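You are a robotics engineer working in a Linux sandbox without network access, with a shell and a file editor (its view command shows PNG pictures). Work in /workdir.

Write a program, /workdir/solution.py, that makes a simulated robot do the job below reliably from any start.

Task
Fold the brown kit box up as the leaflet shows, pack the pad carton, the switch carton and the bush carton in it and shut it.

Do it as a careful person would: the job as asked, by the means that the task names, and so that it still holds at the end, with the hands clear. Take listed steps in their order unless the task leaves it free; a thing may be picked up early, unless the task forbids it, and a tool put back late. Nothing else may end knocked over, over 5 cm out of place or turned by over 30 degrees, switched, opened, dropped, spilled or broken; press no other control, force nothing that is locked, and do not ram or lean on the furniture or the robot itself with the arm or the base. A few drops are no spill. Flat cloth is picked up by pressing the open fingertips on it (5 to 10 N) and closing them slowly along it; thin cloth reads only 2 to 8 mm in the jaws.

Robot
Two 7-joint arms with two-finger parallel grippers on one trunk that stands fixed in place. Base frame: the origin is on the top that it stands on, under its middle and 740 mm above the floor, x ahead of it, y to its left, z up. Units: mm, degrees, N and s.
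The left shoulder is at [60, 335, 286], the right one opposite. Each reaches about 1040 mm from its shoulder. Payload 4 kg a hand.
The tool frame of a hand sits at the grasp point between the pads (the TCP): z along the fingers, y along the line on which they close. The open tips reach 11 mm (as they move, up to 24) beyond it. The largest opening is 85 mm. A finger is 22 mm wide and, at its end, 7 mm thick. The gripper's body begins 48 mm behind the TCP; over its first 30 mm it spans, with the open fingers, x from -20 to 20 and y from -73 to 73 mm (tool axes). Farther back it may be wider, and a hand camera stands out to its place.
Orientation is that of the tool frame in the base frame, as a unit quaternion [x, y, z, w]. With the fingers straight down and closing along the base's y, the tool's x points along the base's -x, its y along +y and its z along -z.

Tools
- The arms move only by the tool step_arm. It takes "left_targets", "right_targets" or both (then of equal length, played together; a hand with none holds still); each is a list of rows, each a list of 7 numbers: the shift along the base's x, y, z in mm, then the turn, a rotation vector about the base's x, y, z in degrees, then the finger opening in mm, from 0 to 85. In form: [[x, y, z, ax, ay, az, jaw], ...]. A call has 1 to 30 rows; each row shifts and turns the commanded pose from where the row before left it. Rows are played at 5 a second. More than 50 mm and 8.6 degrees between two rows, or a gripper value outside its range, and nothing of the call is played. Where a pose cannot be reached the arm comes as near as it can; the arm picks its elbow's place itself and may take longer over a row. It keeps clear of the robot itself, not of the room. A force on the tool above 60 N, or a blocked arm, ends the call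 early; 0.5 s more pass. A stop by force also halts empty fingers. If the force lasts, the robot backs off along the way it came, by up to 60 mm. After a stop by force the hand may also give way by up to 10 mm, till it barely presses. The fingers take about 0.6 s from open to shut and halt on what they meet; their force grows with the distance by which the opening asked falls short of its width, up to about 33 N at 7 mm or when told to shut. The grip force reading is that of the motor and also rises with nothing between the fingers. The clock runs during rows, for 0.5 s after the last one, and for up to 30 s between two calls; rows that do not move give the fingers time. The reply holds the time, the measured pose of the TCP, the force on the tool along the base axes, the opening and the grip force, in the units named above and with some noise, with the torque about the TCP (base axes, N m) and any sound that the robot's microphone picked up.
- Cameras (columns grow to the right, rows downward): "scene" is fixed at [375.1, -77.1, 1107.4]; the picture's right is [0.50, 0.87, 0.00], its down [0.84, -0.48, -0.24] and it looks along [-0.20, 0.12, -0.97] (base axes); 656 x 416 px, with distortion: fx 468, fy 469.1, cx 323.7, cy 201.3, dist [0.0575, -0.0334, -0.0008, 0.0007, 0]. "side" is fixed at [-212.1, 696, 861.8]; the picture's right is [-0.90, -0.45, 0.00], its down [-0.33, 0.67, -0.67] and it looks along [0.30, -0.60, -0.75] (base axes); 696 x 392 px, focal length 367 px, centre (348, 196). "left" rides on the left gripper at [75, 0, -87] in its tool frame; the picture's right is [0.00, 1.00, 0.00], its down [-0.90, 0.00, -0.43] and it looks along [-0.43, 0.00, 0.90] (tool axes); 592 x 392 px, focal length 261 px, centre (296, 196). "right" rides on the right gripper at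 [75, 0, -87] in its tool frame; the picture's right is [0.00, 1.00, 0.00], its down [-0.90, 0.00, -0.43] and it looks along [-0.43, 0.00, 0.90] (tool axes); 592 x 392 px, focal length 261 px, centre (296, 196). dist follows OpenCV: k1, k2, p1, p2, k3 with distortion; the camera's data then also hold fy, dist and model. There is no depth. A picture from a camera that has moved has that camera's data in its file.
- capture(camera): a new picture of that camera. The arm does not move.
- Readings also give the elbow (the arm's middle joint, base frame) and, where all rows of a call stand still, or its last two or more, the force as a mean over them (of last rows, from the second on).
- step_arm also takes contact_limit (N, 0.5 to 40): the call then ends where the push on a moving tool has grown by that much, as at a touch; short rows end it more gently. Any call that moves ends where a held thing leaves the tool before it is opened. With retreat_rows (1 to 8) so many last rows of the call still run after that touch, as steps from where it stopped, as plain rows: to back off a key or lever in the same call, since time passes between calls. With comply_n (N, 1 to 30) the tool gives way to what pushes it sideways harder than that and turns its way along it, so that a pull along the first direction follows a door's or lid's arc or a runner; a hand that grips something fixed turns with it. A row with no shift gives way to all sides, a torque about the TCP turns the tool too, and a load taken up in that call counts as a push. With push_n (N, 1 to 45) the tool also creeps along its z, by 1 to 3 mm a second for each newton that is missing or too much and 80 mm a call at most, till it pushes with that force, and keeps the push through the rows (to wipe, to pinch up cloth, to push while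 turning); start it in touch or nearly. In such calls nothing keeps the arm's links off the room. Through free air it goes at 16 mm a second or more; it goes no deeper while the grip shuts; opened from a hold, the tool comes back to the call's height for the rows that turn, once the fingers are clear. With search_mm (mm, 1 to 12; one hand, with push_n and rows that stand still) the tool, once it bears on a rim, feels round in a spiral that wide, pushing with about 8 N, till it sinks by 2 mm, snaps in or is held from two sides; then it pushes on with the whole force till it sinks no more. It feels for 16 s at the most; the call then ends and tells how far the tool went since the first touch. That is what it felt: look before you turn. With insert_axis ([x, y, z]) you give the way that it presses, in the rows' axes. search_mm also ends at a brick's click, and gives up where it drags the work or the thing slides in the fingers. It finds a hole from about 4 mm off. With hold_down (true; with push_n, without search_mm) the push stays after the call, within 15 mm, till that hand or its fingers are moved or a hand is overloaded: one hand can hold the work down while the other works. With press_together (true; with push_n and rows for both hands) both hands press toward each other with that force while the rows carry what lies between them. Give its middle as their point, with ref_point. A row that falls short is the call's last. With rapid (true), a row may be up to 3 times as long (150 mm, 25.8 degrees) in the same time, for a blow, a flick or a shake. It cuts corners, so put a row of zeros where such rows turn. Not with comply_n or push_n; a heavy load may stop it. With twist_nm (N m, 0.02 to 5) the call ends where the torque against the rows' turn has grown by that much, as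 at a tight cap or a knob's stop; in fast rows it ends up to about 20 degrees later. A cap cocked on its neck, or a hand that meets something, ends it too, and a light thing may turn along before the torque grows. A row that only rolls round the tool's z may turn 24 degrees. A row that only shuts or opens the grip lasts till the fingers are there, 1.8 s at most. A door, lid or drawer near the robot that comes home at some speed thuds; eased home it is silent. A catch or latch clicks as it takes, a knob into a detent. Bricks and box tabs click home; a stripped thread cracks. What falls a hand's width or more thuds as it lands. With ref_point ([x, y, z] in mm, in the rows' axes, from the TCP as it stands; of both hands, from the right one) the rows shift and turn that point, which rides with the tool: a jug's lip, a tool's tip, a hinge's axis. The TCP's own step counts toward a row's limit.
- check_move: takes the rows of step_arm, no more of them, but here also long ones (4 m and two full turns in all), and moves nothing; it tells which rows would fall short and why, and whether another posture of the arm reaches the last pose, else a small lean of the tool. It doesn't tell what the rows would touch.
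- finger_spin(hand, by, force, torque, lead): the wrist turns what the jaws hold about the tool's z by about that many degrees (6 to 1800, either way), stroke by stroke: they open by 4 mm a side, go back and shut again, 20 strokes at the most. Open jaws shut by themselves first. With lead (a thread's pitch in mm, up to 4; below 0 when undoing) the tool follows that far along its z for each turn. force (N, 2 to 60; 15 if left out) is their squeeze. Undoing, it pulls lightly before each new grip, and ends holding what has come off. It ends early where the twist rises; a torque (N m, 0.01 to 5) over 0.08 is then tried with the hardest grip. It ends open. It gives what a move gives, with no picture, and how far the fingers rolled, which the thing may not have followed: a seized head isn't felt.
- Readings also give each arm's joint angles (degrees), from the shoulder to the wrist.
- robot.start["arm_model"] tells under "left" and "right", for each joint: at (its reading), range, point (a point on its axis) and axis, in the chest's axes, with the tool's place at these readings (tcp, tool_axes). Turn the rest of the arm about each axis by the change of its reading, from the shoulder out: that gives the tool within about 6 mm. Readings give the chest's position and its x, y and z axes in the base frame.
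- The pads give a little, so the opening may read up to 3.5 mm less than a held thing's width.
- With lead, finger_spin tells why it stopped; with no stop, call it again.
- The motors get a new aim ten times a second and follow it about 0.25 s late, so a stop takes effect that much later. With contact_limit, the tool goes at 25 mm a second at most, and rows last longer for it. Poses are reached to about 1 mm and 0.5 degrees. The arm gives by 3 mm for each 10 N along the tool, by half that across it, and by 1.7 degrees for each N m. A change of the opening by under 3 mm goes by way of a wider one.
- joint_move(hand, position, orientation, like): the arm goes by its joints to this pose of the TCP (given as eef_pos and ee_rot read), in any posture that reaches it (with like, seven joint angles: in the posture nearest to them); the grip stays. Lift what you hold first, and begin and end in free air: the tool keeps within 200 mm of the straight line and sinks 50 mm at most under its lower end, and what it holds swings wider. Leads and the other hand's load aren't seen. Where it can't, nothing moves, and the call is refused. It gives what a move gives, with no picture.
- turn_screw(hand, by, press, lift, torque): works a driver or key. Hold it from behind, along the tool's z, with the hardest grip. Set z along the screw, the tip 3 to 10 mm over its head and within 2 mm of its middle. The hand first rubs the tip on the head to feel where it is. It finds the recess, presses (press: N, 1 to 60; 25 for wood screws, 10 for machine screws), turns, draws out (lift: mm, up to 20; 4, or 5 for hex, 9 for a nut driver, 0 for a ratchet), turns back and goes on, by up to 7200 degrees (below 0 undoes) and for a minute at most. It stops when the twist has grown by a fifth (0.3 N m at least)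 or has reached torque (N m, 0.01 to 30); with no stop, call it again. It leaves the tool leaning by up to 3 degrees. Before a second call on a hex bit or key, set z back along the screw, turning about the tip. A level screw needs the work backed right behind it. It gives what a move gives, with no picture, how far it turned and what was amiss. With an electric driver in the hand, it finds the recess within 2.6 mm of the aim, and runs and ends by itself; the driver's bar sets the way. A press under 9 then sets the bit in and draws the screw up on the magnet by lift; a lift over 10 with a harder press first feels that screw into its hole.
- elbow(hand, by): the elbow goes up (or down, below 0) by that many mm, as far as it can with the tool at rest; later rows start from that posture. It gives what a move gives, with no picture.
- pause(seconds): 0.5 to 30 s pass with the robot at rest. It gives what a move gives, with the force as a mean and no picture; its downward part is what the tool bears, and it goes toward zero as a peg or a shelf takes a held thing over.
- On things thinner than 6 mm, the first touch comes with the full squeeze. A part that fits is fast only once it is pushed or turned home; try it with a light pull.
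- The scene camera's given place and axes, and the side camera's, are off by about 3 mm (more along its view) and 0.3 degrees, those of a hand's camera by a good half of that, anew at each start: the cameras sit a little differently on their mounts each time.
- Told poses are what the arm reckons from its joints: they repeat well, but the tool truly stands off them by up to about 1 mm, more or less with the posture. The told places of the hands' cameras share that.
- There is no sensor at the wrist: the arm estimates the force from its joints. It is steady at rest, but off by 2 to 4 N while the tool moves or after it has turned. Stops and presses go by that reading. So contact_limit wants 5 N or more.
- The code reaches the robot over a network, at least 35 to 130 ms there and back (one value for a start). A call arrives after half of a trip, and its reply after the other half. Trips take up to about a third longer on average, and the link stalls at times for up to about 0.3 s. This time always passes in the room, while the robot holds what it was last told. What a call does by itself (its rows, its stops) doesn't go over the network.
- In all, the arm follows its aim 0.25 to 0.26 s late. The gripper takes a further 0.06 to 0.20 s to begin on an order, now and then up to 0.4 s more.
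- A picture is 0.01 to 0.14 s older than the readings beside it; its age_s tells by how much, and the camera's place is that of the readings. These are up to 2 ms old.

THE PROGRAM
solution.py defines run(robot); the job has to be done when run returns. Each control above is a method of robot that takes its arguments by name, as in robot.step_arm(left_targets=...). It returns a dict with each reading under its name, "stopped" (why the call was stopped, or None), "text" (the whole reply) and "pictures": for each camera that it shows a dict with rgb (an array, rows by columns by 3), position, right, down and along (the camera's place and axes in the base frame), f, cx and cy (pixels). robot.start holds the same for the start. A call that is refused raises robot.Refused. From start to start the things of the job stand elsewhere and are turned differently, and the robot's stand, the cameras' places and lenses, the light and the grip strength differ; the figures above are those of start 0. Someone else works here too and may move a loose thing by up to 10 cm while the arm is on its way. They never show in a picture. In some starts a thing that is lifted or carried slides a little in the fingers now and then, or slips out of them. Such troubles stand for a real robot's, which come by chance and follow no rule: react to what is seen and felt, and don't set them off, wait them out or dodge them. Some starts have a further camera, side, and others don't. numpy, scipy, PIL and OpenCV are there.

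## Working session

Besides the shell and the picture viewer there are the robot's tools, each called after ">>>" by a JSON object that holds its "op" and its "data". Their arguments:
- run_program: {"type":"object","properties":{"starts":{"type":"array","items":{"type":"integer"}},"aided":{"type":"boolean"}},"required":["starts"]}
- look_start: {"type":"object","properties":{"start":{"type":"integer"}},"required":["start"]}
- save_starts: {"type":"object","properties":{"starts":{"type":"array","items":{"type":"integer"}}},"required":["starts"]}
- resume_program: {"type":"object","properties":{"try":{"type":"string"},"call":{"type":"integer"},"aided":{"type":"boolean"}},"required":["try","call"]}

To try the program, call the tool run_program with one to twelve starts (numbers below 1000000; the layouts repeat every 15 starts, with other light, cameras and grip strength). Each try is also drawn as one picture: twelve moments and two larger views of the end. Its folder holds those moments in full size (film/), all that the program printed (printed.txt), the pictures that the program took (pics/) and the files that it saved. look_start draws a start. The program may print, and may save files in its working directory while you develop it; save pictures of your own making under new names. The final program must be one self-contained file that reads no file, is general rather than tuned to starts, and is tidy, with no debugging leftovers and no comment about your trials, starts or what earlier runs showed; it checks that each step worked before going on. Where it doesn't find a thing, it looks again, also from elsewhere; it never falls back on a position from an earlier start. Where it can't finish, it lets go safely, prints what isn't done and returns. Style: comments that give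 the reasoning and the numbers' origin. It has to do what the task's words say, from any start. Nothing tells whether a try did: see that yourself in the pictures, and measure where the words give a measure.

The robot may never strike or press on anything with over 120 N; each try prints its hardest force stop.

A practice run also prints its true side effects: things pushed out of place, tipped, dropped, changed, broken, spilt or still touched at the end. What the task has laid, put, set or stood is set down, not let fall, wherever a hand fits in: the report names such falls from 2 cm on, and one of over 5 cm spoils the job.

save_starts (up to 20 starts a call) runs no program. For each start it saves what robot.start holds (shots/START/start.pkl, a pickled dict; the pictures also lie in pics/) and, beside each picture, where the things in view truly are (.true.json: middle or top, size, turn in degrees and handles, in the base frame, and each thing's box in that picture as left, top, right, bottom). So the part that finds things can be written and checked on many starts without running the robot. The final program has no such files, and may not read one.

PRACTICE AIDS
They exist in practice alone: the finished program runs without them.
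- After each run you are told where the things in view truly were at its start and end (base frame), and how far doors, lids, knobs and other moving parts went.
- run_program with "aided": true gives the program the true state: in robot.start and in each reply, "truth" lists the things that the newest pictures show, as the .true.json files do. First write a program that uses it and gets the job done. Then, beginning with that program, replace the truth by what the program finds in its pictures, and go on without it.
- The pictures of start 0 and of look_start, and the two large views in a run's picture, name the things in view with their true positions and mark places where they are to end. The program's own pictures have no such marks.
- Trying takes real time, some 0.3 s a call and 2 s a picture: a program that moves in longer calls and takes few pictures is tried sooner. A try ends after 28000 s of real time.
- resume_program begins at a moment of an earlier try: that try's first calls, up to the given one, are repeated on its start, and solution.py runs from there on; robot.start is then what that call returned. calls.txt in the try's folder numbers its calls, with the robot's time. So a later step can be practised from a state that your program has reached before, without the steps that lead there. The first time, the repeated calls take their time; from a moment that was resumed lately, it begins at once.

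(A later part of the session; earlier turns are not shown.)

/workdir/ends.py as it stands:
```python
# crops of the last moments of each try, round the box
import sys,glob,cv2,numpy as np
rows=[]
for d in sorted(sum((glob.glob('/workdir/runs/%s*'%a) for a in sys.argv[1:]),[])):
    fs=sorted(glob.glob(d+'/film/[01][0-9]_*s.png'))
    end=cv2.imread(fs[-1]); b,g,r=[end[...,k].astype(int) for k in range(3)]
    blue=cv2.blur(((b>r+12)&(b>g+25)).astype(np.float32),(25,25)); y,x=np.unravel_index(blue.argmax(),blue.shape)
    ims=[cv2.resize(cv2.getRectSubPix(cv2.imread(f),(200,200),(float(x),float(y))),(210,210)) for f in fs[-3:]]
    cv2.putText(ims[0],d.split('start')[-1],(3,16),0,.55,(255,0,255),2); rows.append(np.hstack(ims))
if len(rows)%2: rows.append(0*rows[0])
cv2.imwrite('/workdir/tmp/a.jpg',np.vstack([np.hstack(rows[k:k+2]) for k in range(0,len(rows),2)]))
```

```bash
cd /workdir && ./an 058 2>&1 | tail -60 && ./py ends.py 058
```

```text
start122 side #53 M [222,-90,2] | #241 M [118,-130,302] | #588 li REFUSED REFUSED REFUSED REFUSED REFUSED g89 | DONE t1082
start123 side #17 M [409,464,137] box [-55,-47,0] box [-16,-13,0] | #146 lesi box [-4,6,1] | #232 frwa box [4,6,2] | #276 M [417,427,438] | #321 M [253,314,328] | #627 li g90 | DONE t1077
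start124 side #160 frwa box [8,4,2] | #231 M [303,356,402] | #503 M [266,376,370] | #519 li g91 | DONE t897
start125 side #52 M [448,479,490] LOOK#82 LOOK#88 | #88 RETRY the pad carton didn't get to its place | #88 M [377,521,151] | #255 M [400,436,431] | #303 M [293,364,401] | #543 sw LOOK#576 LOOK#582 | #582 RETRY the switch carton didn't get to its place | #602 bu {#613 row 17 (left hand): the held thing left the tool; the comma } LOOK#625 LOOK#631 | #631 RETRY the bush carton didn't get to its place | #653 M [265,398,379] | #669 li g88 | DONE t1171
start126 side #52 M [468,426,451] | #211 frwa box [10,-1,-2] | #280 M [256,304,344] | #610 li g88 | DONE t1066
start127 side #196 M [285,301,376] | #322 lewi LOOK#370 LOOK#376 | #376 RETRY the left wing stands at 4 degrees only way 1191 220 | #566 li g88 | DONE t952
start128 side #17 risi box [-6,2,-2] | #52 M [225,160,-22] | #232 M [145,152,236] | #552 M [153,100,-123] | #568 li g88 | DONE t1018
start130 side #59 M [224,-99,2] | #132 RETRY the right arm finds no free way | #148 M [215,73,182] | #345 M [203,1,-167] | #665 M [175,7,180] | #681 li g90 | DONE t1285
start131 side #137 frwa box [6,1,-1] | #205 M [278,328,383] | #500 li g89 | DONE t831
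start132 side #53 M [245,173,350] | #229 M [145,113,240] | #389 riwi box [-10,2,1] box [-42,11,2] | #425 fl UNSEEN#440 LOOK#448 box [48,-21,-1] LOOK#455 | #455 RETRY the flap stands at 26 degrees only way 596 317 | #520 sw LOOK#545 LOOK#551 | #551 RETRY the switch carton didn't get to its place | #615 li g89 | DONE t1041
start135 side #58 M [215,81,183] {#117 row 8 (left hand): the held thing left the tool; the comman } LOOK#130 LOOK#137 | #137 RETRY the bush carton didn't get to its place | #137 M [215,81,182] | #342 M [183,35,-168] | #562 fl box [-3,-18,-1] box [-3,15,-1] | #657 M [183,61,183] | #673 li box [-2,16,1] g90 | DONE t1206
```

View /workdir/tmp/a.jpg

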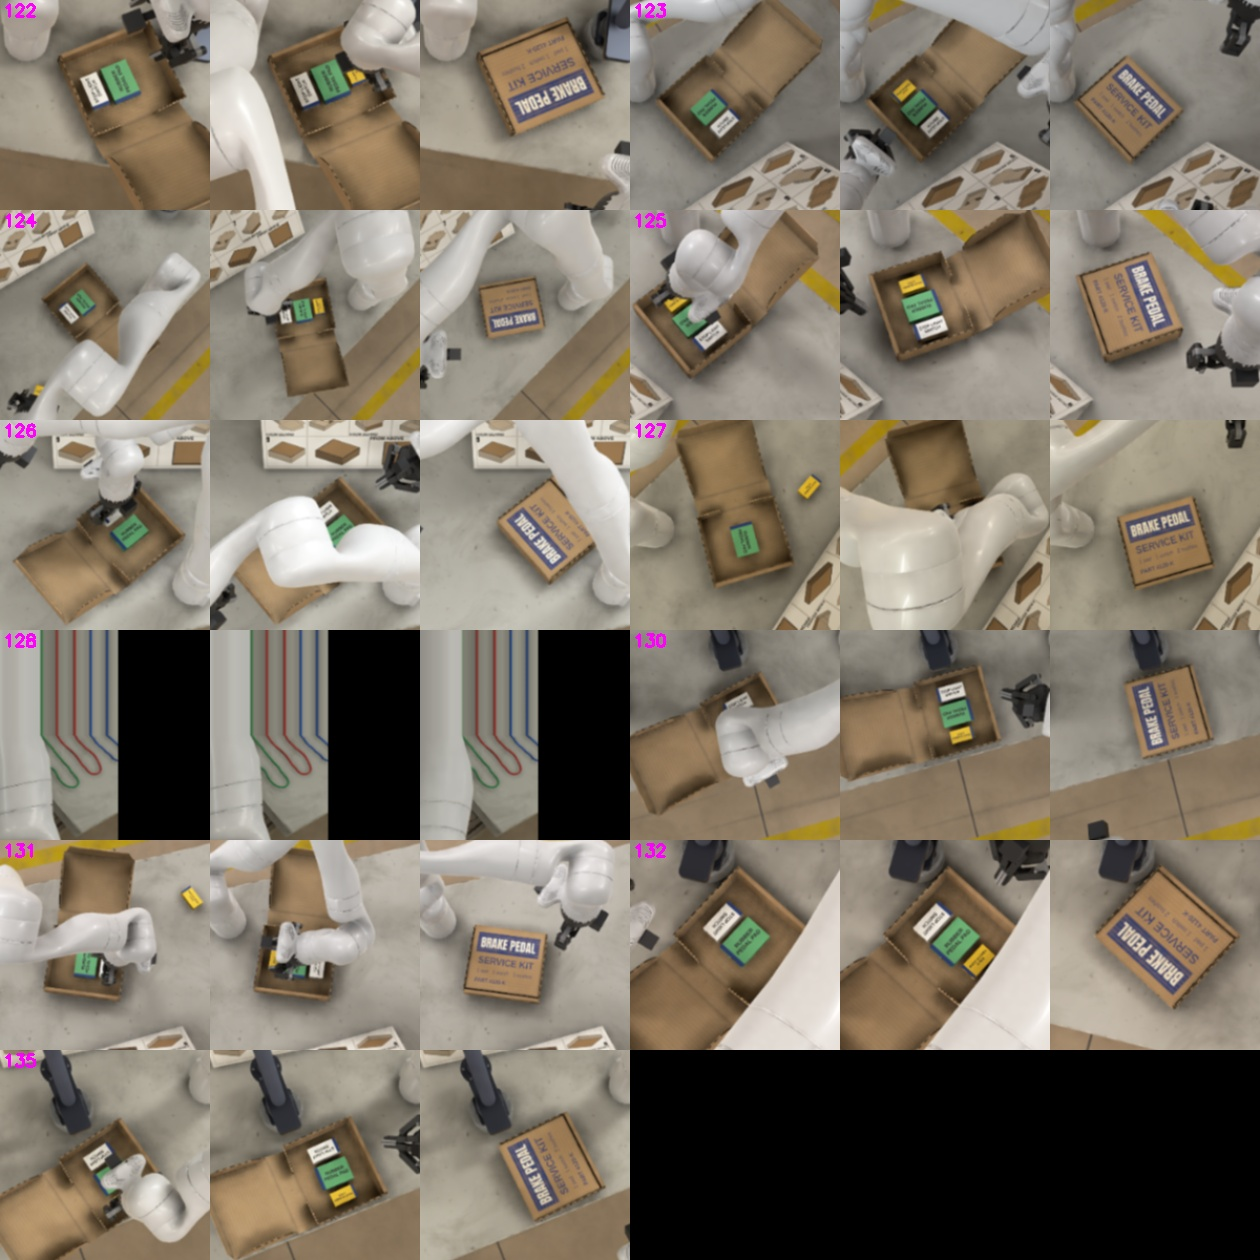

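```bash
cd /workdir && ./final && wc solution.py && cat final && ls -d runs/* 2>/dev/null | tail -3; ls
```

```text
2521 solution.py
  2521  16850 129138 solution.py
#!/bin/bash
cd /workdir; cat src/p*.py | grep -v '# dev$' > solution.py; python3 -c "import ast;ast.parse(open('solution.py').read())"; wc -l solution.py
runs/058_start131
runs/058_start132
runs/058_start135
an
build
cp
drop.py
e.py
ed.py
ends.py
f
final
kin.py
l2
lay.py
lg
maps.py
mm
mock.py
ov.py
pics
prim.py
pv.py
py
runs
rv.py
sh
shots
sim.py
solution.py
src
start0
t1.py
t2.py
t3.py
tmp
vis.py
```

```bash
cd /workdir && ls runs/058_start128 runs/058_start128/film; cat ends.py; tail -12 runs/058_start128/printed.txt
```

```text
runs/058_start128:
calls.txt
film
film.png
log.txt
pics
printed.txt
rec.pkl
solution.py

runs/058_start128/film:
00_0s.png
01_93s.png
02_215s.png
03_417s.png
04_511s.png
05_618s.png
06_693s.png
07_734s.png
08_789s.png
09_853s.png
10_914s.png
11_1018s.png
# crops of the last moments of each try, round the box
import sys,glob,cv2,numpy as np
rows=[]
for d in sorted(sum((glob.glob('/workdir/runs/%s*'%a) for a in sys.argv[1:]),[])):
    fs=sorted(glob.glob(d+'/film/[01][0-9]_*s.png'))
    end=cv2.imread(fs[-1]); b,g,r=[end[...,k].astype(int) for k in range(3)]
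    blue=cv2.blur(((b>r+12)&(b>g+25)).astype(np.float32),(25,25)); y,x=np.unravel_index(blue.argmax(),blue.shape)
    ims=[cv2.resize(cv2.getRectSubPix(cv2.imread(f),(200,200),(float(x),float(y))),(210,210)) for f in fs[-3:]]
    cv2.putText(ims[0],d.split('start')[-1],(3,16),0,.55,(255,0,255),2); rows.append(np.hstack(ims))
if len(rows)%2: rows.append(0*rows[0])
cv2.imwrite('/workdir/tmp/a.jpg',np.vstack([np.hstack(rows[k:k+2]) for k in range(0,len(rows),2)]))
```

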